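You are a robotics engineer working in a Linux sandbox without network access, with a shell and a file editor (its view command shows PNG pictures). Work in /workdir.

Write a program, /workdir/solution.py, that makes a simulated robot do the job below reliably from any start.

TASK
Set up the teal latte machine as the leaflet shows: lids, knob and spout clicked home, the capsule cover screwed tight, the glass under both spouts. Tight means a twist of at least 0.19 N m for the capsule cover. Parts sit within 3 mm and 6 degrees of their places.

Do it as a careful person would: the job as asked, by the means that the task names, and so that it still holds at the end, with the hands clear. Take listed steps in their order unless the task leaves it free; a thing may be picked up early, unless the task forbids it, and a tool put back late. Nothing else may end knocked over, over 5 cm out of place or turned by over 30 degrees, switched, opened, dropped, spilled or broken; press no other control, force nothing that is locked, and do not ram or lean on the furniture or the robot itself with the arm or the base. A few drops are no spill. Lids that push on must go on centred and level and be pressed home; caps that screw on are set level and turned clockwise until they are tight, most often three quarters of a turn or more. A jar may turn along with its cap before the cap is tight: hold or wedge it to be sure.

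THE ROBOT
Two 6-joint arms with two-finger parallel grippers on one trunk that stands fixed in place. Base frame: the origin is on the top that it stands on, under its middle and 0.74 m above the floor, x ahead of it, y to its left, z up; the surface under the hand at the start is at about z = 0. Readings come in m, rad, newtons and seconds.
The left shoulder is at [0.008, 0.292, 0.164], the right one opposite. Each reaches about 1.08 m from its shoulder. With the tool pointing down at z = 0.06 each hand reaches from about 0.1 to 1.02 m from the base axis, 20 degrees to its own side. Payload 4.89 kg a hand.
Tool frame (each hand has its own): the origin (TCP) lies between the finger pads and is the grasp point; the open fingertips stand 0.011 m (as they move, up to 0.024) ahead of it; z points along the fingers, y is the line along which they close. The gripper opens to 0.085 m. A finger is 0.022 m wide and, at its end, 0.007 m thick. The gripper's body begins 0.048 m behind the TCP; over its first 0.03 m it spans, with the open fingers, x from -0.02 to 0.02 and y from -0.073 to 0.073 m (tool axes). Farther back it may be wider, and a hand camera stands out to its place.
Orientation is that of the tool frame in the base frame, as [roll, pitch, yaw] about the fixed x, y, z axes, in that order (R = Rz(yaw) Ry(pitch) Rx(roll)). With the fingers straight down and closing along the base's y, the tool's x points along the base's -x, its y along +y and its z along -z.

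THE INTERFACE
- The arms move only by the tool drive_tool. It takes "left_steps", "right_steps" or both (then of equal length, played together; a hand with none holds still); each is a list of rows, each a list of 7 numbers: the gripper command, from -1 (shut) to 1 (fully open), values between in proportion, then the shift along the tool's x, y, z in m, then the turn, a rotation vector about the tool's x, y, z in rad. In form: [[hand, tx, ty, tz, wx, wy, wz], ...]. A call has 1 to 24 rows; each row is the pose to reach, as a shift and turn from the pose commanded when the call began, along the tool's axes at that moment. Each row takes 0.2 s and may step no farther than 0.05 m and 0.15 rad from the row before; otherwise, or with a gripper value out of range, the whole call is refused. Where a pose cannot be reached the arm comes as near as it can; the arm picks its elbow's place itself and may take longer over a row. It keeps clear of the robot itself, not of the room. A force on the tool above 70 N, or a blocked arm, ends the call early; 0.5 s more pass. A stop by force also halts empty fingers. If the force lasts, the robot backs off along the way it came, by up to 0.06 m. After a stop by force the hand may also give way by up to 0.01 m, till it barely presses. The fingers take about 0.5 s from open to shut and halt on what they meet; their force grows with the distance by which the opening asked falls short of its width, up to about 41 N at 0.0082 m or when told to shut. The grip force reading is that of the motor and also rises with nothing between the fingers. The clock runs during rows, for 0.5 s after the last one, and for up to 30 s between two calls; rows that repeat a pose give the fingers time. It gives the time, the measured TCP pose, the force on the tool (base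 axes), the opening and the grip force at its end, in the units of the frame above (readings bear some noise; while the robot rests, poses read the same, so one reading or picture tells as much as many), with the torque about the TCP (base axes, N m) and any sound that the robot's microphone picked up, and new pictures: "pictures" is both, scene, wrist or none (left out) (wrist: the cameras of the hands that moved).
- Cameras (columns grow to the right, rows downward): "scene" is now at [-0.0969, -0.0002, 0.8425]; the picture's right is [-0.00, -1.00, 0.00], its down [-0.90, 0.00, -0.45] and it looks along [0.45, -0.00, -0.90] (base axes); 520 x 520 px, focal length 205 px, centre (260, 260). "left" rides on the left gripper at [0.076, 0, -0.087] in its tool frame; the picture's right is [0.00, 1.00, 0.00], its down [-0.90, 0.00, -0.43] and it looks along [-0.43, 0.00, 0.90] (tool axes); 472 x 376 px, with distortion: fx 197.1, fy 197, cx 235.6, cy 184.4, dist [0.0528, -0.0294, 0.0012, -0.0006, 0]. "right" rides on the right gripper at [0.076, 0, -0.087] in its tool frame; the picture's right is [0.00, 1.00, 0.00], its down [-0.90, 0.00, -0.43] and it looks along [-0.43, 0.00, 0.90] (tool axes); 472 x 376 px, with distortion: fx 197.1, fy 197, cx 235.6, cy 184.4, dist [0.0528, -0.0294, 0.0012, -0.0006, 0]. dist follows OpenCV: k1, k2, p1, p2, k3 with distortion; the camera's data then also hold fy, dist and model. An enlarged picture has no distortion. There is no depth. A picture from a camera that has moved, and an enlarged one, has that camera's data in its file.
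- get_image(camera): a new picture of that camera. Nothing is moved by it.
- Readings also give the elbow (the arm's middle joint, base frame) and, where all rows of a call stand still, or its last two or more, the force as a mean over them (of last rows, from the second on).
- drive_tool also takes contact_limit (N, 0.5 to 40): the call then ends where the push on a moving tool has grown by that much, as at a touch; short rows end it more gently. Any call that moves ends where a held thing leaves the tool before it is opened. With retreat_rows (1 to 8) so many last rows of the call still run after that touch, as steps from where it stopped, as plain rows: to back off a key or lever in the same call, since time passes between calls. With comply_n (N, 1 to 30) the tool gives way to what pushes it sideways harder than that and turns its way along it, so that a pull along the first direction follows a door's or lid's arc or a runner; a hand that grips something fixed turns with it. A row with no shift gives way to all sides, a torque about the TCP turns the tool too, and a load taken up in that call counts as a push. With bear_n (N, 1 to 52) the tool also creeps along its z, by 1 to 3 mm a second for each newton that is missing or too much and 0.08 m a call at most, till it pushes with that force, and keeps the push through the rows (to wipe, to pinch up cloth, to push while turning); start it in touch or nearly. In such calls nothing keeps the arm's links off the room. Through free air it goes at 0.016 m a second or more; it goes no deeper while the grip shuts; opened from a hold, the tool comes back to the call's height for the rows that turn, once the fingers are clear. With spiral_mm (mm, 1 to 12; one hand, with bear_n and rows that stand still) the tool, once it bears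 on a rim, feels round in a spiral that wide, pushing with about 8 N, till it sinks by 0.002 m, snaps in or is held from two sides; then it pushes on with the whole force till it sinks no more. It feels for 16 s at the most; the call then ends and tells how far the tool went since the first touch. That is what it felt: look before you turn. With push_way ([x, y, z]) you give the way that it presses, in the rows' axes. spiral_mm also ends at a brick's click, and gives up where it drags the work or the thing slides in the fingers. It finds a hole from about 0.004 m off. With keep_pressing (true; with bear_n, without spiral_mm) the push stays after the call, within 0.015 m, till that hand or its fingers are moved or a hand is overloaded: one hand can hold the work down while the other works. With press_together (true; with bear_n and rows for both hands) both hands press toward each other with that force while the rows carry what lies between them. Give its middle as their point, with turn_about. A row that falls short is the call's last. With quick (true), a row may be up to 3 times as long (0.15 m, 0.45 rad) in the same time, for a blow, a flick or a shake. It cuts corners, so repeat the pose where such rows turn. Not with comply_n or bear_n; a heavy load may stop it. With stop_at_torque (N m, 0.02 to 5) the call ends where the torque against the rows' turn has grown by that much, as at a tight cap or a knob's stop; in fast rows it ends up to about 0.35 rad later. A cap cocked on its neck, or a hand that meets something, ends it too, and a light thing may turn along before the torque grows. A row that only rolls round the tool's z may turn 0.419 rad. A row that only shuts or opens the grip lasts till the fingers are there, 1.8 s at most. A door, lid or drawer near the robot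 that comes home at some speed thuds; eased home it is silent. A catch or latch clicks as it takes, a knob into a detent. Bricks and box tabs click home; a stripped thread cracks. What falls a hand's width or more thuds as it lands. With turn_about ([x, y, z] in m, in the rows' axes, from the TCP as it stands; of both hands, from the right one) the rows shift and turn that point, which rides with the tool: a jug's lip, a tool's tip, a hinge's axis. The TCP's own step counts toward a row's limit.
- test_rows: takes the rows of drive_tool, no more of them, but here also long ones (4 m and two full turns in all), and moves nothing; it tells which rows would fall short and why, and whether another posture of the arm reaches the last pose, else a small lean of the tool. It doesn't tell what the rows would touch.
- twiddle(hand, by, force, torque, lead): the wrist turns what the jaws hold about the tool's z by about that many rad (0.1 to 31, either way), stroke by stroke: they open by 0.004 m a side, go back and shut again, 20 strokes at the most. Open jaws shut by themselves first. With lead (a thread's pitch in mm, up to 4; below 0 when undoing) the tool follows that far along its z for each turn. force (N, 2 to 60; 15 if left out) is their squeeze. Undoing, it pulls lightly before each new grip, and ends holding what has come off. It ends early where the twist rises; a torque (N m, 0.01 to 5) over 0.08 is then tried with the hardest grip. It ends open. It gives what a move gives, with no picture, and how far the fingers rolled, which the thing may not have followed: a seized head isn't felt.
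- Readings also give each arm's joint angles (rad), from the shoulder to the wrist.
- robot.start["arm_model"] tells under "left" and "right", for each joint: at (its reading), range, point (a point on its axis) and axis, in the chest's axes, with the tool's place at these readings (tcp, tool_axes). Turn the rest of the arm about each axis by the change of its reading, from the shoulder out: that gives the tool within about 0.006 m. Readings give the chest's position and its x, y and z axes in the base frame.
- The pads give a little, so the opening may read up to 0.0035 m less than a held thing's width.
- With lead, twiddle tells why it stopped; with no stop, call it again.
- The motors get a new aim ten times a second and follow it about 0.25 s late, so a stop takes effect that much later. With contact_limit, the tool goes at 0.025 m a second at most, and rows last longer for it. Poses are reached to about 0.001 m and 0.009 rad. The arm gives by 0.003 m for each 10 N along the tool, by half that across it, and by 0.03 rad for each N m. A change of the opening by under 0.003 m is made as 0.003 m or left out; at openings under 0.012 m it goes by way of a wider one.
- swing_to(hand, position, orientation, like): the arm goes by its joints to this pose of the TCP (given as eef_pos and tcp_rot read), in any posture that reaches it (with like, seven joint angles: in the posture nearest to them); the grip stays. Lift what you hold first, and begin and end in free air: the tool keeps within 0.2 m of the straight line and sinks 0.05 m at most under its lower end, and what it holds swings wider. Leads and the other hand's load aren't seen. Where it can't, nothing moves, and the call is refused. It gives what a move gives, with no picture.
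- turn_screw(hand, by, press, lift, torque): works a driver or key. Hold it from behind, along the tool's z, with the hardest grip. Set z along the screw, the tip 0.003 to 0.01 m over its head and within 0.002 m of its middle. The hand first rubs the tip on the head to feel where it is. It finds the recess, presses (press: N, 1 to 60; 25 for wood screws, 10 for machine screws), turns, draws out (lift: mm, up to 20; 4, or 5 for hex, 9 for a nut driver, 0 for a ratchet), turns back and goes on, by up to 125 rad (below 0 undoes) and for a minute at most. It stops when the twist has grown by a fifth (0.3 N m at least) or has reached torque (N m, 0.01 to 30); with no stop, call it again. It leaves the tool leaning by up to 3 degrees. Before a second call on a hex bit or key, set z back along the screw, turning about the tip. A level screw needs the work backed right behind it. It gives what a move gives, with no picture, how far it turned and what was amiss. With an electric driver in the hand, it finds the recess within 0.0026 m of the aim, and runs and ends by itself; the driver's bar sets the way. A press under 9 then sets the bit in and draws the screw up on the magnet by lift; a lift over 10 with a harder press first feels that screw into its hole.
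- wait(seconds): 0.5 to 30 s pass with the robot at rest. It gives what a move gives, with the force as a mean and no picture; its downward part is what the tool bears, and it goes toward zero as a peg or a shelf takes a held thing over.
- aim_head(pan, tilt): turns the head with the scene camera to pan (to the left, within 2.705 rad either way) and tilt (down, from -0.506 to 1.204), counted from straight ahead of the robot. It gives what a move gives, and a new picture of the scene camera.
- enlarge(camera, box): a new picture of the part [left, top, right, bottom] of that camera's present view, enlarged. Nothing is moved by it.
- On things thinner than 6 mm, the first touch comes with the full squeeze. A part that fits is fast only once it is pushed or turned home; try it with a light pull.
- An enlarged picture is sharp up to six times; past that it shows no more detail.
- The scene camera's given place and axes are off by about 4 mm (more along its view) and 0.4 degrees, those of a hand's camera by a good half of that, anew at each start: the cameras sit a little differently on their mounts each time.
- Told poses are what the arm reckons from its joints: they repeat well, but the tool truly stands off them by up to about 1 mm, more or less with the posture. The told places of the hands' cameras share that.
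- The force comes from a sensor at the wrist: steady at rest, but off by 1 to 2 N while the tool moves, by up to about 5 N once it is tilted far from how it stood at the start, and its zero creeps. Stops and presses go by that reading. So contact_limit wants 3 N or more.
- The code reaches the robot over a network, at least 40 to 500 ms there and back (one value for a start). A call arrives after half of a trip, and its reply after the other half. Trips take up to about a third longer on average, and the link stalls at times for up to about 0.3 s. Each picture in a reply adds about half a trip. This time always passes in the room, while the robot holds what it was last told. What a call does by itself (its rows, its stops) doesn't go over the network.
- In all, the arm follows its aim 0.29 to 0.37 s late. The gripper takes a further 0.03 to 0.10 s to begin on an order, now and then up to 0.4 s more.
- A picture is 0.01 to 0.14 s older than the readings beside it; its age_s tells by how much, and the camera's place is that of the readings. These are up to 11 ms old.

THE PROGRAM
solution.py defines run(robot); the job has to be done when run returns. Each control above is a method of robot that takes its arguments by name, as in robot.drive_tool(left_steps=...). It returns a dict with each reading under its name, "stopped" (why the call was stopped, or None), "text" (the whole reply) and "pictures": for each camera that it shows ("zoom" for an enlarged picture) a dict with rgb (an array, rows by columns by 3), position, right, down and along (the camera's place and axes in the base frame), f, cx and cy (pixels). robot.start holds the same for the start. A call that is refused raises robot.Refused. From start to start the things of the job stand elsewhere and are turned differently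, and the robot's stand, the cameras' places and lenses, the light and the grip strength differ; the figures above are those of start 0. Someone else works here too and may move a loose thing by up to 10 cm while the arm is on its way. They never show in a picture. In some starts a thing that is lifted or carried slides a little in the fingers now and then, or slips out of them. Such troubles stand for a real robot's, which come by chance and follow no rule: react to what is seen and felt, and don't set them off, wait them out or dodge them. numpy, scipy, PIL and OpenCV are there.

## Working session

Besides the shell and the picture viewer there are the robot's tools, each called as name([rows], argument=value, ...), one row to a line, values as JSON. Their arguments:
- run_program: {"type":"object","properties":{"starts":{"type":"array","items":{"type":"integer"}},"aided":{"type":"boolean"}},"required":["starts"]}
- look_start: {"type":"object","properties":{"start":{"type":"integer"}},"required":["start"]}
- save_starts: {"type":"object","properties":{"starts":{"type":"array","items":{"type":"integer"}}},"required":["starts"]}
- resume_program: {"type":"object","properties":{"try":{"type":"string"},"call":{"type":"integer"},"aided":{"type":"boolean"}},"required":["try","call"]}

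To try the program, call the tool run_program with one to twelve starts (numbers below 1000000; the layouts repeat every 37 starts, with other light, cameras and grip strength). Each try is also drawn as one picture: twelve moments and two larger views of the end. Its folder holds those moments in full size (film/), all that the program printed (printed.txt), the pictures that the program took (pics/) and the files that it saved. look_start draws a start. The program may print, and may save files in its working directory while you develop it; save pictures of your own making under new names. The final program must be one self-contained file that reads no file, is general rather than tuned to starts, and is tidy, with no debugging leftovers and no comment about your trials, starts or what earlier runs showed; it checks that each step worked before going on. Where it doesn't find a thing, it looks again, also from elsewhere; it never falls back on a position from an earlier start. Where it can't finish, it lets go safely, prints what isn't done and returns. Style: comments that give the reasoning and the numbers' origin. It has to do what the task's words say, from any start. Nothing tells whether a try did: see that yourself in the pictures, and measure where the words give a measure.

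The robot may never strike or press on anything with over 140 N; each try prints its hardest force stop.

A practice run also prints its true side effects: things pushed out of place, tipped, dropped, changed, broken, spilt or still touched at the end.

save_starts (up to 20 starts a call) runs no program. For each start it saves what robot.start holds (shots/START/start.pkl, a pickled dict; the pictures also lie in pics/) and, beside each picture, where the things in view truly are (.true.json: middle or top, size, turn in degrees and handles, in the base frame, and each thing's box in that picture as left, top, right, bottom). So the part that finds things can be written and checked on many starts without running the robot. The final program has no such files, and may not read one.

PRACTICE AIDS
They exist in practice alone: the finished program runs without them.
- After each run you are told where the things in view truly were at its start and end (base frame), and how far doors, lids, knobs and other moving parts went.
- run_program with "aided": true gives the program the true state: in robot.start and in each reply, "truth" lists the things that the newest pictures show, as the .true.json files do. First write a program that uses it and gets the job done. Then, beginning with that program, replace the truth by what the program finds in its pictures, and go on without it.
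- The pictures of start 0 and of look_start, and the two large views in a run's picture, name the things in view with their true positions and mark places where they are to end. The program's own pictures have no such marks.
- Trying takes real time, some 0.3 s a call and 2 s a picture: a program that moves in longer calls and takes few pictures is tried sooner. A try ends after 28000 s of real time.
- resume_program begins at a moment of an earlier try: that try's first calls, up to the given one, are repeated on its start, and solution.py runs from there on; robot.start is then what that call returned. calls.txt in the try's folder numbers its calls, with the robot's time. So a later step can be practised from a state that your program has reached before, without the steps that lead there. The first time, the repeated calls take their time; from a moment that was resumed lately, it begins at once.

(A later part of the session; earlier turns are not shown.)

```bash
cd /workdir; cat src/e_find.py src/f_arm.py
```

```text
# ---------------------------------------------------------- finding things

# The job's share of the bench, in cells of 1 cm.
CELLS = np.array([(x, y, 0) for x in np.arange(-.03, .7, .01) for y in np.arange(-.54, .63, .01)])
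# Hues as log(red / green) and log(blue / green), less those of the bench's top in the same
# picture. That takes out the light and the camera's colour cast.
HUES = [('bench', 0, 0), ('clear', .03, .06), ('grey', .15, .12), ('cream', .19, .02), ('teal', -.3, .15),
        ('teal', -.1, .16), ('brown', .36, -.23), ('brown', .58, -.45), ('purple', .6, .85)]
# What an edge counts that is out of sight: about as much as one that meets something by chance.
UNSEEN = .25
# The merit of a right guess is 0.5 to 0.8; a wrong one gets near that only on another thing, which that then claims.
FOUND = .45
# How far a first guess may be off: shift (m) and turn (rad), the camera's own errors included.
GUESSED = np.array([5 * MM, 5 * MM, 1.5 * MM, .3 * DEG, .3 * DEG, 4 * DEG])
# The same for a thing seen by a camera whose mount is known: on the bench, and stuck in a hole or a seat.
ON_BENCH = np.array([4 * MM, 4 * MM, .7 * MM, .15 * DEG, .15 * DEG, 3 * DEG])
STUCK = np.array([3 * MM, 3 * MM, .7 * MM, 1.5 * DEG, 1.5 * DEG, 3 * DEG])


def without(places, *things):
    return {thing: pose for thing, pose in places.items() if thing not in things}


def at(image, pixels):
    return image[np.rint(pixels[:, 1]).astype(int), np.rint(pixels[:, 0]).astype(int)]


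class Search:
    """One view, made ready for trying a thing at many places: its hues, and its edges by direction."""

    def __init__(self, view):
        # The tolerances below, which count in pixels, suit at most 0.9 of them to the millimetre.
        sight = np.r_[(view.size / 2 - view.centre) / view.f, 1]
        scale = view.f * max(-sight @ view.pose[2, :3], .3) / view.pose[2, 3]
        self.view = view = view.shrunk(900 / scale) if scale > 900 else view
        self.cells = CELLS[clearance(CELLS + 3 * MM * UP, without(view.places, BENCH)) > 8 * MM]
        self.open = self.unexplained()
        hues = view.tints(1.2, 8)[..., 1:]
        bare = at(hues, self.showing(0)[1])
        bare = bare[::1 + len(bare) // 400]
        # The bench's top has one hue all over, so that is the commonest.
        alike = np.linalg.norm(bare[:, None] - bare, axis=2) < .03
        bench = np.median(bare[alike[alike.sum(1).argmax()]], 0) if len(bare) else 0
        self.hue = self.open * np.argmin([((hues - bench - np.float32(hue[1:])) ** 2).sum(2) for hue in HUES], 0)
        gx, gy = np.dsplit(view.slopes(1.2), 2)
        xx, xy, yy = (gx * gx).sum(2), (gx * gy).sum(2), (gy * gy).sum(2)
        self.edges = np.zeros((8, *xx.shape), np.float32)
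        for k in range(8):
            c, s = math.cos(k * math.pi / 8), math.sin(k * math.pi / 8)
            strength = np.sqrt(np.maximum(3 * (c * c * xx + 2 * c * s * xy + s * s * yy) - 2 * (xx + yy), 0))
            # Each edge is thinned to its crest, and then counts 1 to 2 pixels to either side of it.
            crest = cv2.dilate(firmness(strength) * (strength > .92 * cv2.dilate(strength, None)), None)
            self.edges[k] = np.where(self.open, cv2.blur(crest, (3, 3)), UNSEEN)

    def unexplained(self):
        """The pixels that show neither the robot nor a thing that is known."""
        view = self.view
        columns, rows = view.size // 4
        grid = (np.dstack(np.meshgrid(range(columns), range(rows))).reshape(-1, 2) + .5) * view.size / (columns, rows)
        rays = np.c_[(grid - view.centre) / view.f, np.ones(len(grid))]
        depths = view.pose[2, 3] / np.maximum(-rays @ view.pose[2, :3], .2)
        free = np.uint8(~view.hidden(rays * depths[:, None])).reshape(rows, columns)
        free = cv2.resize(free, tuple(view.size), interpolation=cv2.INTER_NEAREST) > 0
        free[[0, -1]] = free[:, [0, -1]] = False
        return free

    def showing(self, height):
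        """The points at this height over the free cells that show in the view, with their pixels and depths."""
        points = self.cells + height * UP
        in_camera = apply(inv(self.view.pose), points)
        pixels = self.view.pixels(in_camera)
        keep = self.view.inside(pixels) & (in_camera[:, 2] > .05)
        keep[keep] = at(self.open, pixels[keep])
        return points[keep], pixels[keep], in_camera[keep, 2]

    def blobs(self, thing, height, radius):
        """The points at this height where a patch of about the thing's size has its colours, the likeliest first."""
        points, pixels, depths = self.showing(height)
        sums = cv2.integral(np.uint8(np.isin(self.hue, [k for k, hue in enumerate(HUES) if hue[0] in thing.colours])))

        def share(reach):
            half = np.maximum(reach * self.view.f / depths, 1.5)[:, None]
            low, high = (np.clip(np.rint(pixels + side * half), 0, self.view.size) for side in (-1, 1))
            a, b, c, d = (at(sums, np.c_[x[:, 0], y[:, 1]]) for x in (low, high) for y in (low, high))
            return (a - b - c + d) / (high - low).prod(1)

        # A wall has the colour all round, a part only in the middle.
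        merits = share(.45 * radius) + share(.8 * radius) - 1.5 * share(2 * radius)
        for _ in range(6):
            if merits.max(initial=0) < .3:
                return
            best = points[merits.argmax()]
            yield best
            merits[np.linalg.norm(points - best, axis=1) < max(.8 * radius, .025)] = 0

    def guesses(self, thing, rest, yaws, spot=None):
        """(share of its edges that are roughly met, pose) for a thing that rests in this way, the best first.

        It is tried round this spot, or else wherever its colours show.
        """
        hull = apply(rest, thing.shape.hull)
        middle = (hull.min(0) + hull.max(0)) / 2
        radius = np.hypot(*(hull - middle)[:, :2].T).max()
        step, reach = max(2.5 * MM, radius / 40), max(.02, .5 * radius)
        steps = np.arange(-reach, reach + MM, step)
        camera, out = inv(self.view.pose), []
        offsets = np.array([(x, y, 0) for x in steps for y in steps])
        for blob in self.blobs(thing, middle[2], radius) if spot is None else [spot]:
            best = 0, None
            for yaw in np.arange(yaws[0], yaws[1] + 1e-3, min(2.2 * step / radius, 20 * DEG)):
                pose = standing(*blob[:2], yaw) @ shift(-middle[0], -middle[1]) @ rest
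                _, points, normals, weight = self.view.facing(thing.shape, camera @ pose)
                some = np.s_[::1 + len(points) // 80]
                pixels = self.view.pixels(np.float32(points[some] + (offsets @ camera[:3, :3].T)[:, None]))
                column, row = np.clip(np.rint(pixels), 0, self.view.size - 1).astype(int).T
                direction = np.rint(np.arctan2(*normals[some, ::-1].T) * 8 / math.pi).astype(int) % 8
                met = weight[some] @ self.edges[direction[:, None], row, column] / weight[some].sum()
                best = max(best, (met.max(), shift(*offsets[met.argmax()]) @ pose), key=lambda guess: guess[0])
            out.append(best)
        return sorted(out, key=lambda guess: -guess[0])


def visible(view, shape, pose):
    """The share of a shape's edges, of those that face the camera, that nothing hides or cuts off."""
    seen = inv(view.pose) @ pose
    return len(view.edges(shape, seen)[0]) / max(1, len(view.facing(shape, seen)[0]))


def judge(views, thing, pose):
    """A thing's pose by the best of these views, the share of its edges that they meet, and how much they show.

    The last is 1 for each sharp view of the whole thing.
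    """
    shares = np.array([visible(view, thing.shape, pose) for view in views])
    # A view is sharp with 0.8 pixels to the millimetre, or with 40 across the thing.
    scales = np.array([view.f / norm(view.pose[:3, 3] - pose[:3, 3]) for view in views])
    weights = shares ** 2 * np.minimum(1, scales * max(1 / 800, thing.radius / 60))
    best = [k for k in np.argsort(-weights)[:3] if shares[k] > .4]
    if not best:
        return pose, 0., 0.
    fits = [refit([views[k]], thing.shape, pose, GUESSED, (max(7, 60 * thing.radius), 5, 3, 2, 1.2)) for k in best]
    # The thing itself stands on what it was thought to stand on.
    found = shift(*fits[0][0][:2, 3] - pose[:2, 3]) @ pose
    found[:3, :3] = turn(z=yaw_of(fits[0][0] @ inv(pose)))[:3, :3] @ pose[:3, :3]
    return found, np.average([met for _, met in fits], weights=weights[best]), weights[best].sum()


def merit(met, shown):
    """The share of a thing's edges that are met, drawn towards chance where little of it shows."""
    return (met * shown + UNSEEN * .2) / (shown + .2)


def candidates(things, views):
    """(merit, thing, pose) for all that looks like one of these things, the best first."""
    guesses, judged = [], []
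    for search in map(Search, views):
        for thing in things:
            for rest, yaws in thing.rests:
                guesses += [(rough, thing, pose) for rough, pose in search.guesses(thing, rest, yaws)[:3] if rough > .3]
    for _, thing, pose in sorted(guesses, key=lambda guess: -guess[0]):
        if not any(other is thing and alike(thing, pose, found) for _, other, found in judged):
            found, met, shown = judge(views, thing, pose)
            judged.append((merit(met, shown), thing, found))
    return sorted(judged, key=lambda candidate: -candidate[0])


def locate(view, thing, pose):
    """A thing's pose by a sharp view, from a guess up to 12 mm off, and the share of its edges met.

    A fit may settle on a neighbouring edge, such as the grid's next slot or a shadow's rim. So it is
    begun anew from the shifts over the bench that bring most edges together.
    """
    spread, level = ON_BENCH if on_bench(thing, pose) else STUCK, shift(*pose[:3, 3])
    fits = [refit([view], thing.shape, pose, spread, about=level)]
    pose, camera = fits[0][0], inv(view.pose)
    s, _, normals, _, weight = view.edges(thing.shape, camera @ pose)
    if len(s) < 8:
        return pose, 0.
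    steps = np.arange(-16, 17) * .75 * MM
    offsets = np.array([(x, y, 0) for x in steps for y in steps])
    pixels = view.pixels(apply(camera @ pose, s[:, :3]) + (offsets @ camera[:3, :3].T)[:, None])
    met = firmness(view.response(pixels, normals[None], s[:, 13], 1.2, thing.shape.clear)) @ weight
    for _ in range(3):
        best = shift(*offsets[met.argmax()])
        fits.append(refit([view], thing.shape, best @ pose, spread, (1.5, 1, .8, .8), best @ level))
        met[np.linalg.norm(offsets - best[:3, 3], axis=1) < 2 * MM] = 0
    return max(fits, key=lambda fit: fit[1])


def identify(view, things, hunch):
    """(merit, thing, pose) for the one of these things that best explains a sharp view of a hunch's place."""
    points = apply(hunch[1], hunch[0].shape.hull)
    search, spot = Search(view), (points.min(0) + points.max(0)) / 2
    guesses = sorted(((rough, thing, pose) for thing in things for rest, yaws in thing.rests
                      for rough, pose in search.guesses(thing, rest, yaws, spot)), key=lambda guess: -guess[0])
    rivals = []
    for thing, pose in [hunch] + [guess[1:] for guess in guesses[:5]]:
        pose, met = locate(view, thing, pose)
        if vacant(thing, pose, view.places):
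            rivals.append((merit(met, visible(view, thing.shape, pose) ** 2), thing, pose))
    return max(rivals, key=lambda rival: rival[0], default=(0, *hunch))


def alike(thing, a, b):
    step = inv(a) @ b
    return norm(step[:3, 3]) < 5 * MM and lean_of(step) < .2 and abs(wrap(yaw_of(step), thing.period or 1e-9)) < .1


def on_bench(thing, pose):
    return thing.shape.heights(pose)[0] < 3.5 * MM


def vacant(thing, pose, places):
    """Whether none of these things stands on the bench where this one would."""
    points = np.vstack([thing.shape.hull, [frame[:3, 3] for frame, _ in thing.shape.blocks]])
    others = {other: there for other, there in without(places, BENCH, ROOM).items() if on_bench(other, there)}
    return not on_bench(thing, pose) or clearance(apply(pose, points), others).min() > -3 * MM


# ------------------------------------------------------------------- arms

class Arm:
    """The kinematics of one arm, elbow up, with the lengths of robot.start['arm_model'].

    The left arm is the mirror image of the right one, so both are worked out as a right arm.
    """
    UPPER, FORE, SHOULDER, ASIDE, WRIST, TOOL = .425, .392, .164, .134, .1, .2421
    # The joints' ranges less a reserve, and off the stretched elbow and the flat wrist, where small steps
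    # of the tool ask for large ones of the joints. A tighter elbow would fold the wrist onto the shoulder.
    LOW = np.array([-2.9, -1.6, .3, -1.05, .4, -2.97])
    HIGH = np.array([2.9, 1.9, 2.74, 4.65, 2.74, 2.97])
    # Radii of the balls of links(): column, shoulder, upper arm, elbow, forearm, wrist.
    RADII = np.repeat([.078, .066, .058, .066, .048, .05], [3, 3, 6, 4, 6, 8])

    def __init__(self, base):
        self.mirror = np.array([1., -np.sign(base[1]), 1.])
        self.base = np.array([base[0], -abs(base[1]), self.SHOULDER])

    @staticmethod
    def _plane(pan):
        return np.c_[np.cos(pan), np.sin(pan), 0 * pan], np.c_[-np.sin(pan), np.cos(pan), 0 * pan]

    def solve(self, poses):
        """Joint angles for each of these tool poses; NaN where there are none."""
        poses = np.reshape(poses, (-1, 4, 4))
        x, z, tcp = (poses[:, :3, k] * self.mirror for k in (0, 2, 3))
        wrist = tcp - self.TOOL * z - self.base
        with np.errstate(invalid='ignore'):
            pan = np.arctan2(wrist[:, 1], wrist[:, 0]) - np.arcsin(self.ASIDE / np.hypot(*wrist[:, :2].T))
            ahead, side = self._plane(pan)
            link = unit(np.cross(z, side))
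            end = wrist - self.WRIST * link
            far, high = (end * ahead).sum(1), end[:, 2]
            elbow = np.arccos((far ** 2 + high ** 2 - self.UPPER ** 2 - self.FORE ** 2) / (2 * self.UPPER * self.FORE))
            lift = np.arctan2(far, high) - np.arctan2(self.FORE * np.sin(elbow), self.UPPER + self.FORE * np.cos(elbow))
            pitch = lift + elbow + math.pi / 2 - np.arctan2((link * ahead).sum(1), link[:, 2])
            roll = np.arctan2((x * np.cross(link, z)).sum(1), -(x * link).sum(1))
            joints = np.c_[pan, lift, elbow, wrap(pitch - 1.8) + 1.8, np.arccos((z * side).sum(1)), roll]
        joints[~((joints > self.LOW) & (joints < self.HIGH)).all(1)] = np.nan
        return joints

    def links(self, joints):
        """The tool poses, and the middles of the balls that fill the links, for these joints."""
        pan, lift, elbow, pitch, swing, roll = np.reshape(joints, (-1, 6)).T
        ahead, side = self._plane(pan)

        def leaning(angle):
            return np.sin(angle)[:, None] * ahead + np.cos(angle)[:, None] * UP

        upper, fore = self.UPPER * leaning(lift), self.FORE * leaning(lift + elbow)
        link = leaning(lift + elbow + math.pi / 2 - pitch)
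        z = np.cos(swing)[:, None] * side + np.sin(swing)[:, None] * np.cross(side, link)
        x = np.sin(roll)[:, None] * np.cross(link, z) - np.cos(roll)[:, None] * link
        end = upper + fore + self.ASIDE * side
        wrist = end + self.WRIST * link
        balls = ([0 * side + UP * d for d in (-.13, -.06, .01)] + [side * d for d in (.07, .115, .158)]
                 + [upper * k / 7 + .138 * side for k in range(1, 7)] + [upper + side * d for d in (.158, .11, .06, .01)]
                 + [upper + fore * k / 7 + .007 * side for k in range(1, 7)]
                 + [end - side * d for d in (.145, .095, .05)] + [end + link * d for d in (-.02, .04)]
                 + [wrist + z * d for d in (-.02, .02, .05)])
        poses = np.tile(np.eye(4), (len(pan), 1, 1))
        x, z = x * self.mirror, z * self.mirror
        poses[:, :3] = np.dstack([x, np.cross(z, x), z, (self.base + wrist) * self.mirror + self.TOOL * z])
        return poses, (self.base + np.stack(balls, 1)) * self.mirror


def carried(poses, points):
    """These points of the tool frame, for each of the poses."""
    return points[:, :3] @ poses[:, :3, :3].transpose(0, 2, 1) + poses[:, None, :3, 3]


def block_gaps(points, frame, size):
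    """Distance from each point to a block with rounded upright corners; negative inside."""
    local = np.abs((points - frame[:3, 3]) @ frame[:3, :3]) - size[:3]
    x, y, z = local[..., 0] + size[3], local[..., 1] + size[3], local[..., 2]
    side = np.hypot(np.maximum(x, 0), np.maximum(y, 0)) + np.minimum(np.maximum(x, y), 0) - size[3]
    return np.hypot(np.maximum(side, 0), np.maximum(z, 0)) + np.minimum(np.maximum(side, z), 0)


def blocks_of(places):
    return [(pose @ frame, size) for thing, pose in places.items() for frame, size in thing.shape.blocks]


def clearance(points, places):
    """Distance from each point to the nearest of these things."""
    return np.min([np.ones(points.shape[:-1])] + [block_gaps(points, *block) for block in blocks_of(places)], axis=0)


def ball_gaps(middles, radii, others, other_radii):
    """The least gap between two sets of balls, for each row."""
    squares = ((middles ** 2).sum(-1)[..., None] + (others ** 2).sum(-1)[..., None, :]
               - 2 * middles @ np.swapaxes(others, -1, -2))
    return (np.sqrt(np.maximum(squares, 0)) - radii[:, None] - other_radii).min((-1, -2))


def small_steps(postures):
    return np.vstack([np.linspace(a, b, 2 + int(np.abs(b - a).max() / .025)) for a, b in zip(postures, postures[1:])])


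class Space:
    """The room that one arm has, among the things at their places and beside the other arm."""
    FAR = .05

    def __init__(self, arm, places, other, other_joints):
        """With other_joints None, the other arm counts only with its fixed column."""
        self.arm = arm
        self.blocks = blocks_of(places)
        poses, links = other.links(np.zeros(6) if other_joints is None else other_joints)
        body = hand_balls(.085)[1]
        count = 3 if other_joints is None else None
        self.other = np.vstack([links[0], carried(poses, body)[0], poses[0, :3, 3]])[:count]
        # The robot itself refuses to come close to its other arm.
        self.other_radii = np.r_[other.RADII, body[:, 3], .055][:count] + .02
        # The shoulder sweeps low round the column. No way leads past a tall thing that stands there.
        swings = np.arange(-100, 101) * .025
        shoulders = arm.links(np.outer(arm.joints[0] + swings, (1, 0, 0, 0, 0, 0)))[1][:, 3:6]
        gaps = (clearance(shoulders, places) - arm.RADII[3:6]).min(1)
        blocked = swings[gaps < min(6 * MM, gaps[100] - MM)]
        self.pans = arm.joints[0] + np.r_[blocked[blocked < 0].max(initial=-9), blocked[blocked > 0].min(initial=9)]

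    def gaps(self, joints, width, load=None, landing=False):
        """The least free distance (FAR at the most, -1 out of reach) in each posture.

        load is (part, its pose in the tool). In landing, the fingers may come down close to
        what lies under them. The links, whose balls are rough, get 4 mm on top.
        """
        joints = np.reshape(joints, (-1, 6))
        gaps = np.full(len(joints), -1.)
        valid = np.isfinite(joints).all(1) & (joints[:, 0] > self.pans[0]) & (joints[:, 0] < self.pans[1])
        if not valid.any():
            return gaps
        poses, links = self.arm.links(joints[valid])
        fingers, body = hand_balls(round(width, 3))
        if load:
            hull = apply(load[1], load[0].shape.hull)
            fingers = np.vstack([fingers, np.c_[hull, np.full(len(hull), 2 * MM)]])
        groups = [(links[:, 6:], self.arm.RADII[6:] + 4 * MM, False),
                  (carried(poses, body), body[:, 3], False), (carried(poses, fingers), fingers[:, 3], landing)]
        least = np.full(len(poses), self.FAR)
        for middles, radii, lands in groups:
            least = np.minimum(least, ball_gaps(middles, radii, self.other, self.other_radii))
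            centre, lowest = middles.mean(1), (middles[..., 2] - radii).min(1)
            extent = (np.linalg.norm(middles - centre[:, None], axis=2) + radii).max(1)
            for frame, size in self.blocks:
                rows = block_gaps(centre, frame, size) - extent < least
                if lands:
                    rows &= lowest < frame[2, 3] + np.abs(frame[2, :3]) @ size[:3] - MM
                if rows.any():
                    least[rows] = np.minimum(least[rows], (block_gaps(middles[rows], frame, size) - radii).min(1))
        for middles, radii, _ in groups[1:]:
            least = np.minimum(least, ball_gaps(middles, radii, links[:, :20], self.arm.RADII[:20] + .01))
        folded = ball_gaps(links[:, 22:], self.arm.RADII[22:], links[:, :12], self.arm.RADII[:12] + .022)
        gaps[valid] = np.minimum(least, folded)
        return gaps

    def line_gaps(self, lines, width):
        """The least gap along each of these chains of tool poses, which lead to a part or away from it."""
        joints = self.arm.solve(lines).reshape(len(lines), -1, 6)
        # A jump of a joint means that the wrist would have to unwind on the way.
        joints[~(np.abs(np.diff(joints, axis=1)).max((1, 2), initial=0) < 1)] = np.nan
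        return self.gaps(joints, width, landing=True).reshape(len(lines), -1).min(1)

    def route(self, start, goal, width, load=None, floor=0.):
        """Joint angles, in small steps, of a free way between two postures; or None.

        The lowest way straight over the things, and over the floor, comes first: a load that
        slips then falls least far.
        """
        ends = np.array([start, goal])
        if not np.isfinite(ends).all():
            return None
        tight = self.gaps(ends, width, load) - 1.5 * MM
        poses = self.arm.links(ends)[0]

        def free(postures):
            """Away from its ends a way keeps 20 mm clear of everything."""
            away = np.linalg.norm(self.arm.links(postures)[0][:, None, :3, 3] - poses[:, :3, 3], axis=2)
            needed = np.minimum(.02, (tight + .1 * np.maximum(away - .03, 0)).min(1))
            return self.gaps(postures, width, load) >= needed

        def climb(end, height):
            """The postures up from one end; a tilted hand may first draw back from under something."""
            pose = poses[end]
            rise = max(0, height - pose[2, 3]) * UP
            back = -.05 * unit(pose[:3, 2] * (1, 1, 0)) + min(.02, rise[2]) * UP
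            for first in (rise / 4, back):
                way = np.vstack([ends[end], self.arm.solve([shift(*first + (rise - first[2] * UP) * k / 3) @ pose
                                                            for k in range(4)])])
                if np.isfinite(way).all() and free(small_steps(way)).all():
                    return way
            return ends[end:end + 1]

        for height in np.arange(max(floor, poses[:, 2, 3].min()), .56, .04):
            way = small_steps([*climb(0, height), *climb(1, height)[::-1]])
            if free(way[::4]).all() and free(way).all():
                return way
        return self.roam([list(climb(end, .3)) for end in (0, 1)], free)

    def roam(self, stems, free):
        """Grow a tree of free ways from each stem, towards chance postures, till the two meet."""
        chance = np.random.default_rng(0)
        trees = [[stem[:k + 1] for k in range(len(stem))] for stem in stems]

        def grow(tree, target):
            way = min(tree, key=lambda way: norm((way[-1] - target) * (1, 1, 1, .5, .5, .2)))
            steps = small_steps([way[-1], target])
            count = int(np.argmin(np.r_[free(steps), False]))
            if count == len(steps) or count > 4:
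                tree.append(way + [steps[-1 if count == len(steps) else count - 3]])
            return count == len(steps)

        for attempt in range(200):
            stray = chance.normal(0, (.4, .35, .45, .25, .25, .6))
            # The wrist makes up for shoulder and elbow, so that the hand stays about as level as it is.
            stray[3] += stray[1] + stray[2]
            target = stems[0][-1] + (stems[1][-1] - stems[0][-1]) * chance.uniform() + stray
            first, second = trees[::1 if attempt % 2 else -1]
            grow(first, np.clip(target, self.arm.LOW + .1, self.arm.HIGH - .1))
            if grow(second, first[-1][-1]):
                way, kept = trees[0][-1] + trees[1][-1][::-1], [0]
                while kept[-1] < len(way) - 1:
                    kept.append(next(k for k in range(len(way) - 1, kept[-1], -1)
                                     if k == kept[-1] + 1 or free(small_steps([way[kept[-1]], way[k]])).all()))
                return small_steps([way[k] for k in kept])
        return None
```

```bash
cd /workdir; cat src/g_cell.py src/h_plan.py
```

```text
# -------------------------------------------------------------- the robot

class Trouble(Exception):
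    """A step has not worked; the text tells what was seen or felt."""


class Hand(Arm):
    """An arm with its latest readings, its camera, and what it holds: (part, its pose in the tool)."""

    def __init__(self, side, start):
        super().__init__(start['arm_model'][side]['point'][0])
        self.side = side
        self.opening = .085
        self.load = None
        self.read(start)
        self.camera = Camera(start['pictures'][side], self.pose)

    def read(self, reply):
        self.pose = shift(*reply[self.side + '_eef_pos'])
        self.pose[:3, :3] = Rotation.from_euler('xyz', reply[self.side + '_tcp_rot']).as_matrix()
        self.joints = np.delete(reply[self.side + '_joint angles'], 2)
        self.width = float(np.clip(reply[self.side + '_gripper_width'], 0, .085))
        self.force = np.array(reply[self.side + '_contact_force'], float)

    @property
    def load_pose(self):
        return self.pose @ self.load[1]

    def carrying_to(self, pose):
        """The tool pose that brings the load to this pose."""
        return pose @ inv(self.load[1])


class Camera:
    """A camera's lens and whole picture, and how it rides on its carrier: as told, and the correction to that."""

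    def __init__(self, picture, carrier):
        self.whole = {key: picture[key] for key in ('rgb', 'f', 'cx', 'cy')}
        told = shift(*picture['position'])
        told[:3, :3] = Rotation.from_matrix(np.transpose([picture[k] for k in ('right', 'down', 'along')])).as_matrix()
        self.on_carrier = inv(carrier) @ told
        self.mount = np.zeros(6)


def eased(length):
    """Stops from 0 to 1 along a way that is this many full steps long, slower at both ends.

    The last stop comes twice: the arm lags by a third of a second, and readings are wanted at rest.
    """
    speeds = [min(1., .35 * (k + 1)) for k in range(int(length / 2) + 3)]
    count = next(n for n in range(1, len(speeds) + 1) if 2 * sum(speeds[:n]) >= length)
    steps = np.array(speeds[:count] + speeds[count - 1::-1] + [0])
    return np.cumsum(steps) / steps.sum()


class Cell:
    """The robot, and where the things are thought to be."""

    def __init__(self, robot):
        self.robot = robot
        self.hands = [Hand('left', robot.start), Hand('right', robot.start)]
        self.scene = Camera(robot.start['pictures']['scene'], np.eye(4))
        self.places = {BENCH: np.eye(4), MAST: np.eye(4)}
        self.seated = []
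        # (thing, pose) for where a missing thing may be: still to be looked at, and looked at in vain.
        self.hunches, self.tried = [], []
        # Where to search first. The arms' feet hide most from the scene camera.
        self.trail = [hand.base * hand.mirror for hand in self.hands]
        self.clicked = False
        # After one hard stop, every move is made slowly and ends at a touch.
        self.wary = False

    def call(self, control, **arguments):
        try:
            reply = getattr(self.robot, control)(**arguments)
        except self.robot.Refused as refusal:
            raise Trouble(f'{control} was refused: {refusal}') from refusal
        for hand in self.hands:
            if hand.side + '_eef_pos' in reply:
                hand.read(reply)
        self.clicked |= 'snap' in reply['text']
        self.wary |= 'passed its limit' in str(reply['stopped'])
        for hand in self.hands:
            # Shut on a load, the fingers stand some 8 mm wider than they are asked to.
            gone = 'left the tool' in str(reply['stopped']) and hand.side + '_steps' in arguments
            if hand.load and (gone or hand.width < hand.opening + MM):
                part, pose, hand.load = hand.load[0], hand.load_pose, None
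                # It has fallen into its seat, if it was over that, or else onto the bench.
                seat = self.places.get(part.host, shift(x=9)) @ part.seat
                over = norm(seat[:2, 3] - pose[:2, 3]) < .03
                self.lose(part, standing(*pose[:2, 3], yaw_of(pose), over * seat[2, 3]))
                raise Trouble(f'the {part.name} has slipped out of the fingers')
        return reply

    def other(self, hand):
        return self.hands[hand is self.hands[0]]

    def missing(self):
        held = [hand.load[0] for hand in self.hands if hand.load]
        return [thing for thing in (MACHINE, BLOCK, *PARTS) if thing not in (*self.places, *self.seated, *held)]

    def lose(self, thing, pose):
        """Give up a thing's place, with those of the parts on it, and search from this pose on."""
        stuck = [part for part in IN_BLOCK if part not in self.seated]
        for lost in (thing, *{MACHINE: self.seated, BLOCK: stuck}.get(thing, ())):
            self.places.pop(lost, None)
        self.hunches.append((thing, pose))
        self.trail = [pose[:3, 3]]

    def open_hunches(self):
        """The hunches that are still worth a look; the block's holes count among them."""
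        holes = [(part, self.places[BLOCK] @ hole) for part, hole in IN_BLOCK.items() if BLOCK in self.places]
        return [(thing, pose) for thing, pose in holes + self.hunches
                if thing in self.missing() and vacant(thing, pose, self.places)
                and not any(other is thing and alike(thing, pose, there) for other, there in self.tried)]

    def with_seated(self, places):
        """Add to these places those of the parts that sit on the machine."""
        for part in self.seated:
            if part.host in places:
                places.setdefault(part, places[part.host] @ part.seat)
        return places

    def space(self, hand, beside=True):
        """The hand's room among all that is known or suspected, with the other arm beside it or not."""
        places = self.with_seated({**dict(self.open_hunches()[::-1]), **self.places})
        return Space(hand, places, self.other(hand), self.other(hand).joints if beside else None)

    def drive(self, hand, poses, **options):
        """Play these tool poses as rows. Gives the last reply, at the first stop at the latest."""
        origin = hand.pose
        for first in range(0, len(poses), 24):
            steps = [inv(origin) @ pose for pose in poses[first:first + 24]]
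            rows = [[hand.opening / .0425 - 1, *map(float, step[:3, 3]), *map(float, rotvec(step))] for step in steps]
            reply = self.call('drive_tool', **{hand.side + '_steps': rows}, **options)
            if reply['stopped']:
                break
            origin = origin @ steps[-1]
        return reply

    def line(self, hand, goal, step=.02, **options):
        """Go straight to the goal, by at most this step (m) a row."""
        way = inv(hand.pose) @ goal
        length = max(norm(way[:3, 3]) / step, norm(rotvec(way)) / .1)
        return self.drive(hand, [between(hand.pose, goal, share) for share in eased(length)], **options)

    def go(self, hand, goal, step=.02, **options):
        """Go straight to the goal, where nothing should be in the way."""
        self.arrive(hand, goal, self.line(hand, goal, step, **(self.guard() | options)))

    def guard(self):
        """15 N is well above what the wrist's sensor is off by in a tilted, moving hand."""
        return dict(contact_limit=15) if self.wary else {}

    def arrive(self, hand, goal, reply):
        if reply['stopped']:
            raise Trouble(f'the {hand.side} hand was {reply["stopped"].split(";")[0]}')
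        if norm(hand.pose[:3, 3] - goal[:3, 3]) > .01:
            raise Trouble(f'the {hand.side} hand fell short of its goal')

    def settle(self, hand, goal, point=(0, 0, 0), within=.2 * MM):
        """Work off what the joints' play leaves between the goal and this point of the tool."""
        for _ in range(4):
            if norm((apply(goal, point) - apply(hand.pose, point))[:2]) < within:
                break
            self.go(hand, goal)

    def jaws(self, hand, opening):
        hand.opening = float(np.clip(opening, 0, .085))
        self.drive(hand, [hand.pose] * 2)

    def route(self, hand, joints):
        """While a thing's place isn't known, the hand keeps above the tallest."""
        return self.space(hand).route(hand.joints, joints, hand.width, hand.load, .25 * bool(self.missing()))

    def travel(self, hand, goal):
        """Go to this tool pose, or to these joint angles, by a way that is clear of everything."""
        joints = goal if goal.ndim == 1 else hand.solve(goal)[0]
        if np.abs(joints - hand.joints).max() < .01:
            return
        way = self.route(hand, joints)
        if way is None:
            raise Trouble(f'no free way for the {hand.side} hand')
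        poses = hand.links(way)[0]
        # Rows may step 0.05 m and 0.15 rad; a load is carried more gently.
        lengths = [max(norm(b[:3, 3] - a[:3, 3]) / (.03 if hand.load else .04), norm(rotvec(inv(a) @ b)) / .125)
                   for a, b in zip(poses, poses[1:])]
        along = np.r_[0, np.cumsum(lengths)]
        stops = eased(along[-1]) * along[-1]
        rows = hand.links(np.transpose([np.interp(stops, along, q) for q in way.T]))[0]
        self.arrive(hand, poses[-1], self.drive(hand, rows, **self.guard()))

    def outlook(self, hand, joints=None, picture=None):
        """What this hand's camera (None: the scene camera) has in sight, as the arm stands or with these joints.

        Without a picture it serves to work out what would show.
        """
        camera, carrier, shapes, balls = hand.camera if hand else self.scene, np.eye(4), [], []
        for each in self.hands:
            supposed = each is hand and joints is not None
            poses, links = each.links(joints if supposed else each.joints)
            pose = poses[0] if supposed else each.pose
            carrier = pose if each is hand else carrier
            balls.append(np.c_[links[0], each.RADII])
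            shapes.append((hand_shape(round(each.width, 3)), pose))
            if each.load:
                shapes.append((each.load[0].shape, pose @ each.load[1]))
        return View(picture or camera.whole, carrier @ camera.on_carrier, camera.mount,
                    self.places, shapes, np.vstack(balls))

    def look(self, hand, points, margin=.012):
        """A picture by this hand's camera (None: the scene camera), enlarged to these points and a margin (m)."""
        view = self.outlook(hand)
        in_camera = apply(inv(view.pose), points)
        pixels, pad = view.pixels(in_camera), margin * view.f / max(in_camera[:, 2].min(), .05)
        low, high = np.clip(pixels.min(0) - pad, 0, view.size), np.clip(pixels.max(0) + pad, 0, view.size)
        # Enlarging by more than six shows no more detail.
        span = view.size * np.clip(((high - low) / view.size).max(), 1 / 6, 1)
        corner = np.clip((low + high - span) / 2, 0, view.size - span)
        box = [int(round(edge)) for edge in (*corner, *(corner + span))]
        reply = self.call('enlarge', camera=hand.side if hand else 'scene', box=box)
        return self.outlook(hand, picture=reply['pictures']['zoom'])


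# --------------------------------------------------------------- planning

# rest: the idle arm's joints. grip: the number of the grip, tool: its pose in the part's frame.
# spot: where on the bench the part goes (None: into its seat), spin: how it is turned there.
Plan = namedtuple('Plan', 'cost part hand rest grip tool spot spin')

# Room between each finger and a part, on the way to it and from it.
PLAY = 6 * MM
# The tray is let into its bay this far out, so that the fingers stay in front of the machine.
TRAY_OUT = 26 * MM
# An idle arm holds its hand high: (pan in degrees towards the middle, lift, elbow).
RESTS = np.array([(pan * DEG, lift, elbow, lift + elbow, math.pi / 2, 0) for pan, lift, elbow in
                  ((0, -.25, 1.7), (0, -.7, 1.95), (-25, -.25, 1.7), (-25, -.7, 1.95), (20, -.15, 1.55), (25, -.7, 1.95),
                   (0, -.15, 1.35), (0, -1.05, 2.05), (25, -1.05, 2.05), (50, -1.05, 2.05), (20, .15, .9),
                   (45, -.1, 1.), (45, .25, .75), (45, -.4, 1.1), (60, -.05, .75), (60, .3, .5), (75, 0, .6))])


def opened(width):
    return min(.085, width + 2 * PLAY)


def chain(corners, count):
    """Poses along the straight lines between these."""
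    return [corners[0]] + [between(a, b, k / count) for a, b in zip(corners, corners[1:]) for k in range(1, count + 1)]


def hover(part, pose, tool):
    """The tool above its grip on a part, with the fingertips 35 mm higher than the part."""
    tool = pose @ tool
    return raised(tool, part.shape.heights(pose)[1] + .035 - apply(tool, (0, 0, fingertip(.085)))[2])


def backed(tool):
    """The tool drawn back so far that its fingers are clear of what they held."""
    return tool @ shift(z=-.05)


class Planner(Cell):
    """Works out which hand takes a part, how, and what has to make way first."""

    def __init__(self, robot):
        super().__init__(robot)
        self.failures = Counter()

    def loose(self, places):
        return {part: places[part] for part in PARTS if part in places and part not in self.seated + list(IN_BLOCK)}

    def seat_of(self, part, host=None):
        """Where the hand lets go of a part, by its host's place or by this pose of the host."""
        seat = (self.places[part.host] if host is None else host) @ part.seat
        return seat @ shift(y=-TRAY_OUT) if part is TRAY else seat

    def way_in(self, part, goal):
        """A part's poses on its way to a goal: where it is looked at, just before it enters, and there."""
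        def off(front, height):
            return shift(*self.places[MACHINE][:3, :3] @ (0, -front, height)) @ goal

        if on_bench(part, goal):
            return [raised(goal, .04), raised(goal, 4 * MM), goal]
        if part is GLASS:
            # It slides in from the front: the milk spout passes only 5 mm over its rim.
            return [off(.08, 2.5 * MM), off(0, 2.5 * MM), goal]
        # The hand is too tall to lift the grid straight over the tray, under the machine's head.
        return [off(.02 * (part is GRID), part.depth + .035), off(0, part.depth + 3 * MM), goal]

    def tray_push(self, hand, places):
        """The shut fingers' poses above the tray's front, before it, and where it is home; or None."""
        machine, fingers = self.places[MACHINE], hand_balls(0)[0]
        ways = []
        for lean, spin in itertools.product((12, 22), (0, 45, -45, 90, -90)):
            tool = tool_at((3 * MM, 0, .018), 90 * DEG, lean * DEG, 0) @ turn(z=spin * DEG)
            middles = apply(tool, fingers[:, :3])
            foremost = (middles[:, 1] + fingers[:, 3])[middles[:, 2] < .032].max()
            ways.append([machine @ shift(0, -.082 - foremost - front, height) @ tool
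                         for front, height in ((TRAY_OUT + 6 * MM, .05), (TRAY_OUT + 6 * MM, 0), (0, 0))])
        space = Space(hand, without(places, TRAY), self.other(hand), None)
        gaps = space.line_gaps([chain(way, 3) for way in ways], 0)
        return ways[gaps.argmax()] if gaps.max() > 3 * MM else None

    def fingertip_press(self, hand, part):
        """The shut fingers' poses above a part's top and on it; or None."""
        top, ways = apply(self.places[part], (0, 0, part.height)), []
        for tilt, yaw in itertools.product((0, 12, -12, 25, -25), range(0, 360, 30)):
            # A tilted hand presses with the lower corner of its pads, 11 mm off their middle.
            tool = tool_at(top, yaw * DEG, tilt * DEG, 0) @ shift(x=-11 * MM * np.sign(tilt))
            ways.append([raised(tool, .03), tool])
        gaps = Space(hand, without(self.places, part), self.other(hand), self.other(hand).joints).line_gaps(ways, 0)
        costs = np.arange(len(ways)) // 12 + .2 * np.abs(hand.solve([way[0] for way in ways]) - hand.joints).sum(1)
        costs = np.where(gaps > 3 * MM, costs + .01 / np.maximum(gaps, 1e-4), np.inf)
        return ways[costs.argmin()] if np.isfinite(costs.min()) else None

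    def rests(self, hand):
        """The postures in which this arm may idle, its present one first."""
        rests = RESTS[self.space(hand, beside=False).gaps(RESTS, .085, hand.load) > .012]
        return sorted(rests, key=lambda rest: np.abs(rest - hand.joints).max() > .05) or [hand.joints]

    def options(self, part, places, line):
        """For each hand and each grip that has room along line(tool): the cost, the part's turn, and the line."""
        out = {}
        for hand in self.hands:
            space = Space(hand, without(places, part), self.other(hand), None)
            for index, grip in enumerate(part.grips):
                lines = [line(spin @ grip.tool) for spin in part.turns]
                gaps = space.line_gaps(lines, opened(grip.width))
                pan, _, elbow, _, _, roll = hand.solve([poses[-1] for poses in lines]).T
                strain = .15 * np.abs(roll) + 3 * np.maximum(np.abs(elbow - 1.7) - .7, 0) + 1.5 * np.maximum(pan - .8, 0)
                costs = np.where(gaps > 2.5 * MM, .02 / np.maximum(gaps, 1e-4) + strain, np.inf)
                best = costs.argmin()
                if np.isfinite(costs[best]):
                    out[hand, index] = costs[best], part.turns[best], lines[best]
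        return out

    def takes(self, part, places):
        pose = places[part]
        return self.options(part, places, lambda tool: chain([hover(part, pose, tool), pose @ tool], 3))

    def puts(self, part, goal, places):
        way = chain(self.way_in(part, goal), 3)
        hulls = np.array([apply(pose, part.shape.hull) for pose in way])
        if clearance(hulls, self.loose(without(places, part))).min() < 4 * MM:
            return {}
        out = self.options(part, places, lambda tool: [pose @ tool for pose in way] + [backed(goal @ tool)])
        if on_bench(part, goal):
            return out
        # The cover is turned about the tool's axis, and a push across that axis bends the wrist.
        steepest = 0 if part is COVER else 15 if part.catch and part not in IN_BLOCK else 90
        hands = [hand for hand in self.hands if part is not TRAY or self.tray_push(hand, places)]
        return {(hand, index): option for (hand, index), option in out.items()
                if hand in hands and part.grips[index].tilt <= steepest}

    def plan(self, part, spot=None):
        """The best way to take a part from its place to this spot, or else to its seat; or None."""
        goal = self.seat_of(part) if spot is None else spot
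        takes, puts = self.takes(part, self.places), self.puts(part, goal, self.places)
        beside = {hand: [(rest, Space(hand, {}, self.other(hand), rest)) for rest in self.rests(self.other(hand))]
                  for hand in self.hands}
        plans = []
        for hand, index in filter(puts.get, takes):
            grip, take, put = part.grips[index], takes[hand, index], puts[hand, index]
            cost = take[0] + put[0] + grip.cost + self.failures[part, hand, index] ** 2 + self.failures[part, hand]
            joints = hand.solve(take[2] + put[2])
            clear = ((order, rest) for order, (rest, space) in enumerate(beside[hand])
                     if space.gaps(joints, .085).min() > 5 * MM)
            plans += [Plan(cost + .3 * order, part, hand, rest, index, take[1] @ grip.tool, spot, put[1] @ inv(take[1]))
                      for order, rest in itertools.islice(clear, 2)]
        for plan in sorted(plans, key=lambda plan: plan.cost)[:8]:
            hand = plan.hand
            above, entry = hand.solve([hover(part, self.places[part], plan.tool),
                                       self.way_in(part, goal @ plan.spin)[0] @ plan.tool])
            there, back = (Space(hand, places, self.other(hand), plan.rest)
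                           for places in (self.places, without(self.places, part)))
            if (there.route(hand.joints, above, .085) is not None
                    and back.route(above, entry, part.grips[plan.grip].width, (part, inv(plan.tool))) is not None):
                return plan
        return None

    def spots(self, part, here):
        """Poses on the bench where a part may wait, the roomiest and those nearest to this pose first."""
        others = without(self.places, part, BENCH)
        points = np.array([(x, y, .01) for x in np.arange(.1, .53, .02) for y in np.arange(-.44, .47, .02)])
        room = clearance(points, others) - part.radius
        for hand in self.hands:
            # The shoulder sweeps 0.22 m round the arm's foot.
            room = np.minimum(room, np.hypot(*(points - hand.base * hand.mirror)[:, :2].T) - .2 - part.radius / 2)
        # The lane in front of the bay stays free for the tray, the grid and the glass.
        machine = self.places.get(MACHINE, np.eye(4))
        u, v = apply(inv(machine), points)[:, :2].T
        room = np.minimum(room, np.maximum(np.abs(u) - .06, -v - .17) - part.radius)
        away = np.hypot(*(points - here[:3, 3])[:, :2].T)
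        merit = np.minimum(room, .07) - .04 * away
        for _ in range(5):
            best = points[merit.argmax()]
            if room[merit.argmax()] < .015:
                return
            for yaw in (0, 90, 45, -45) if part.period and len(part.turns) < 3 else (0,):
                yield standing(*best[:2], yaw_of(machine) + yaw * DEG)
            merit[np.hypot(*(points - best)[:, :2].T) < .07] = -1

    def aside(self, part, helps):
        """A plan that sets a loose part down on a free spot where it helps; or None."""
        if self.takes(part, self.places):
            for spot in self.spots(part, self.places[part]):
                plan = helps({**self.places, part: spot}) and self.plan(part, spot)
                if plan:
                    return plan
        return None

    def parking(self, hand):
        """A pose on the bench at which this hand can set down what it holds; or None."""
        part, space = hand.load[0], self.space(hand)
        for spot in self.spots(part, hand.load_pose):
            lines = [[hand.carrying_to(pose @ spin) for pose in self.way_in(part, spot)] for spin in part.turns]
            gaps = space.line_gaps([line + [backed(line[-1])] for line in lines], opened(hand.width))
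            if gaps.max() > 2.5 * MM:
                return spot @ part.turns[gaps.argmax()]
        return None

    def detour(self, part):
        """A plan for a move to a free spot that brings this part nearer to its seat; or None.

        The part itself may wait there, turned for a better grip, or what stands in its way.
        """
        goal = self.seat_of(part)

        def direct(places):
            return bool(self.takes(part, places).keys() & self.puts(part, goal, places).keys())

        def by_a_spot(places):
            return bool(self.takes(part, places) and self.puts(part, goal, places))

        loose = self.loose(without(self.places, part))
        if part not in IN_BLOCK and by_a_spot(self.places):
            plan = self.aside(part, direct)
            if plan:
                return plan
        # What is in the way shows when the loose parts are put back, the farthest first, on a bare bench.
        places, blocking = without(self.places, *loose), []
        works = direct if direct(places) else by_a_spot
        ends = np.array([self.places[part][:2, 3], goal[:2, 3]])
        nearest = sorted(loose, key=lambda other: np.hypot(*(ends - loose[other][:2, 3]).T).min())
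        for other in nearest[::-1] if works(places) else ():
            if works({**places, other: loose[other]}):
                places[other] = loose[other]
            else:
                blocking.insert(0, other)
        # If those are hemmed in themselves, their neighbours go first.
        for other in blocking + [other for other in nearest[:4] if blocking and other not in blocking]:
            plan = self.aside(other, lambda after: works({**places, other: after[other]}))
            if plan:
                return plan
        return None
```

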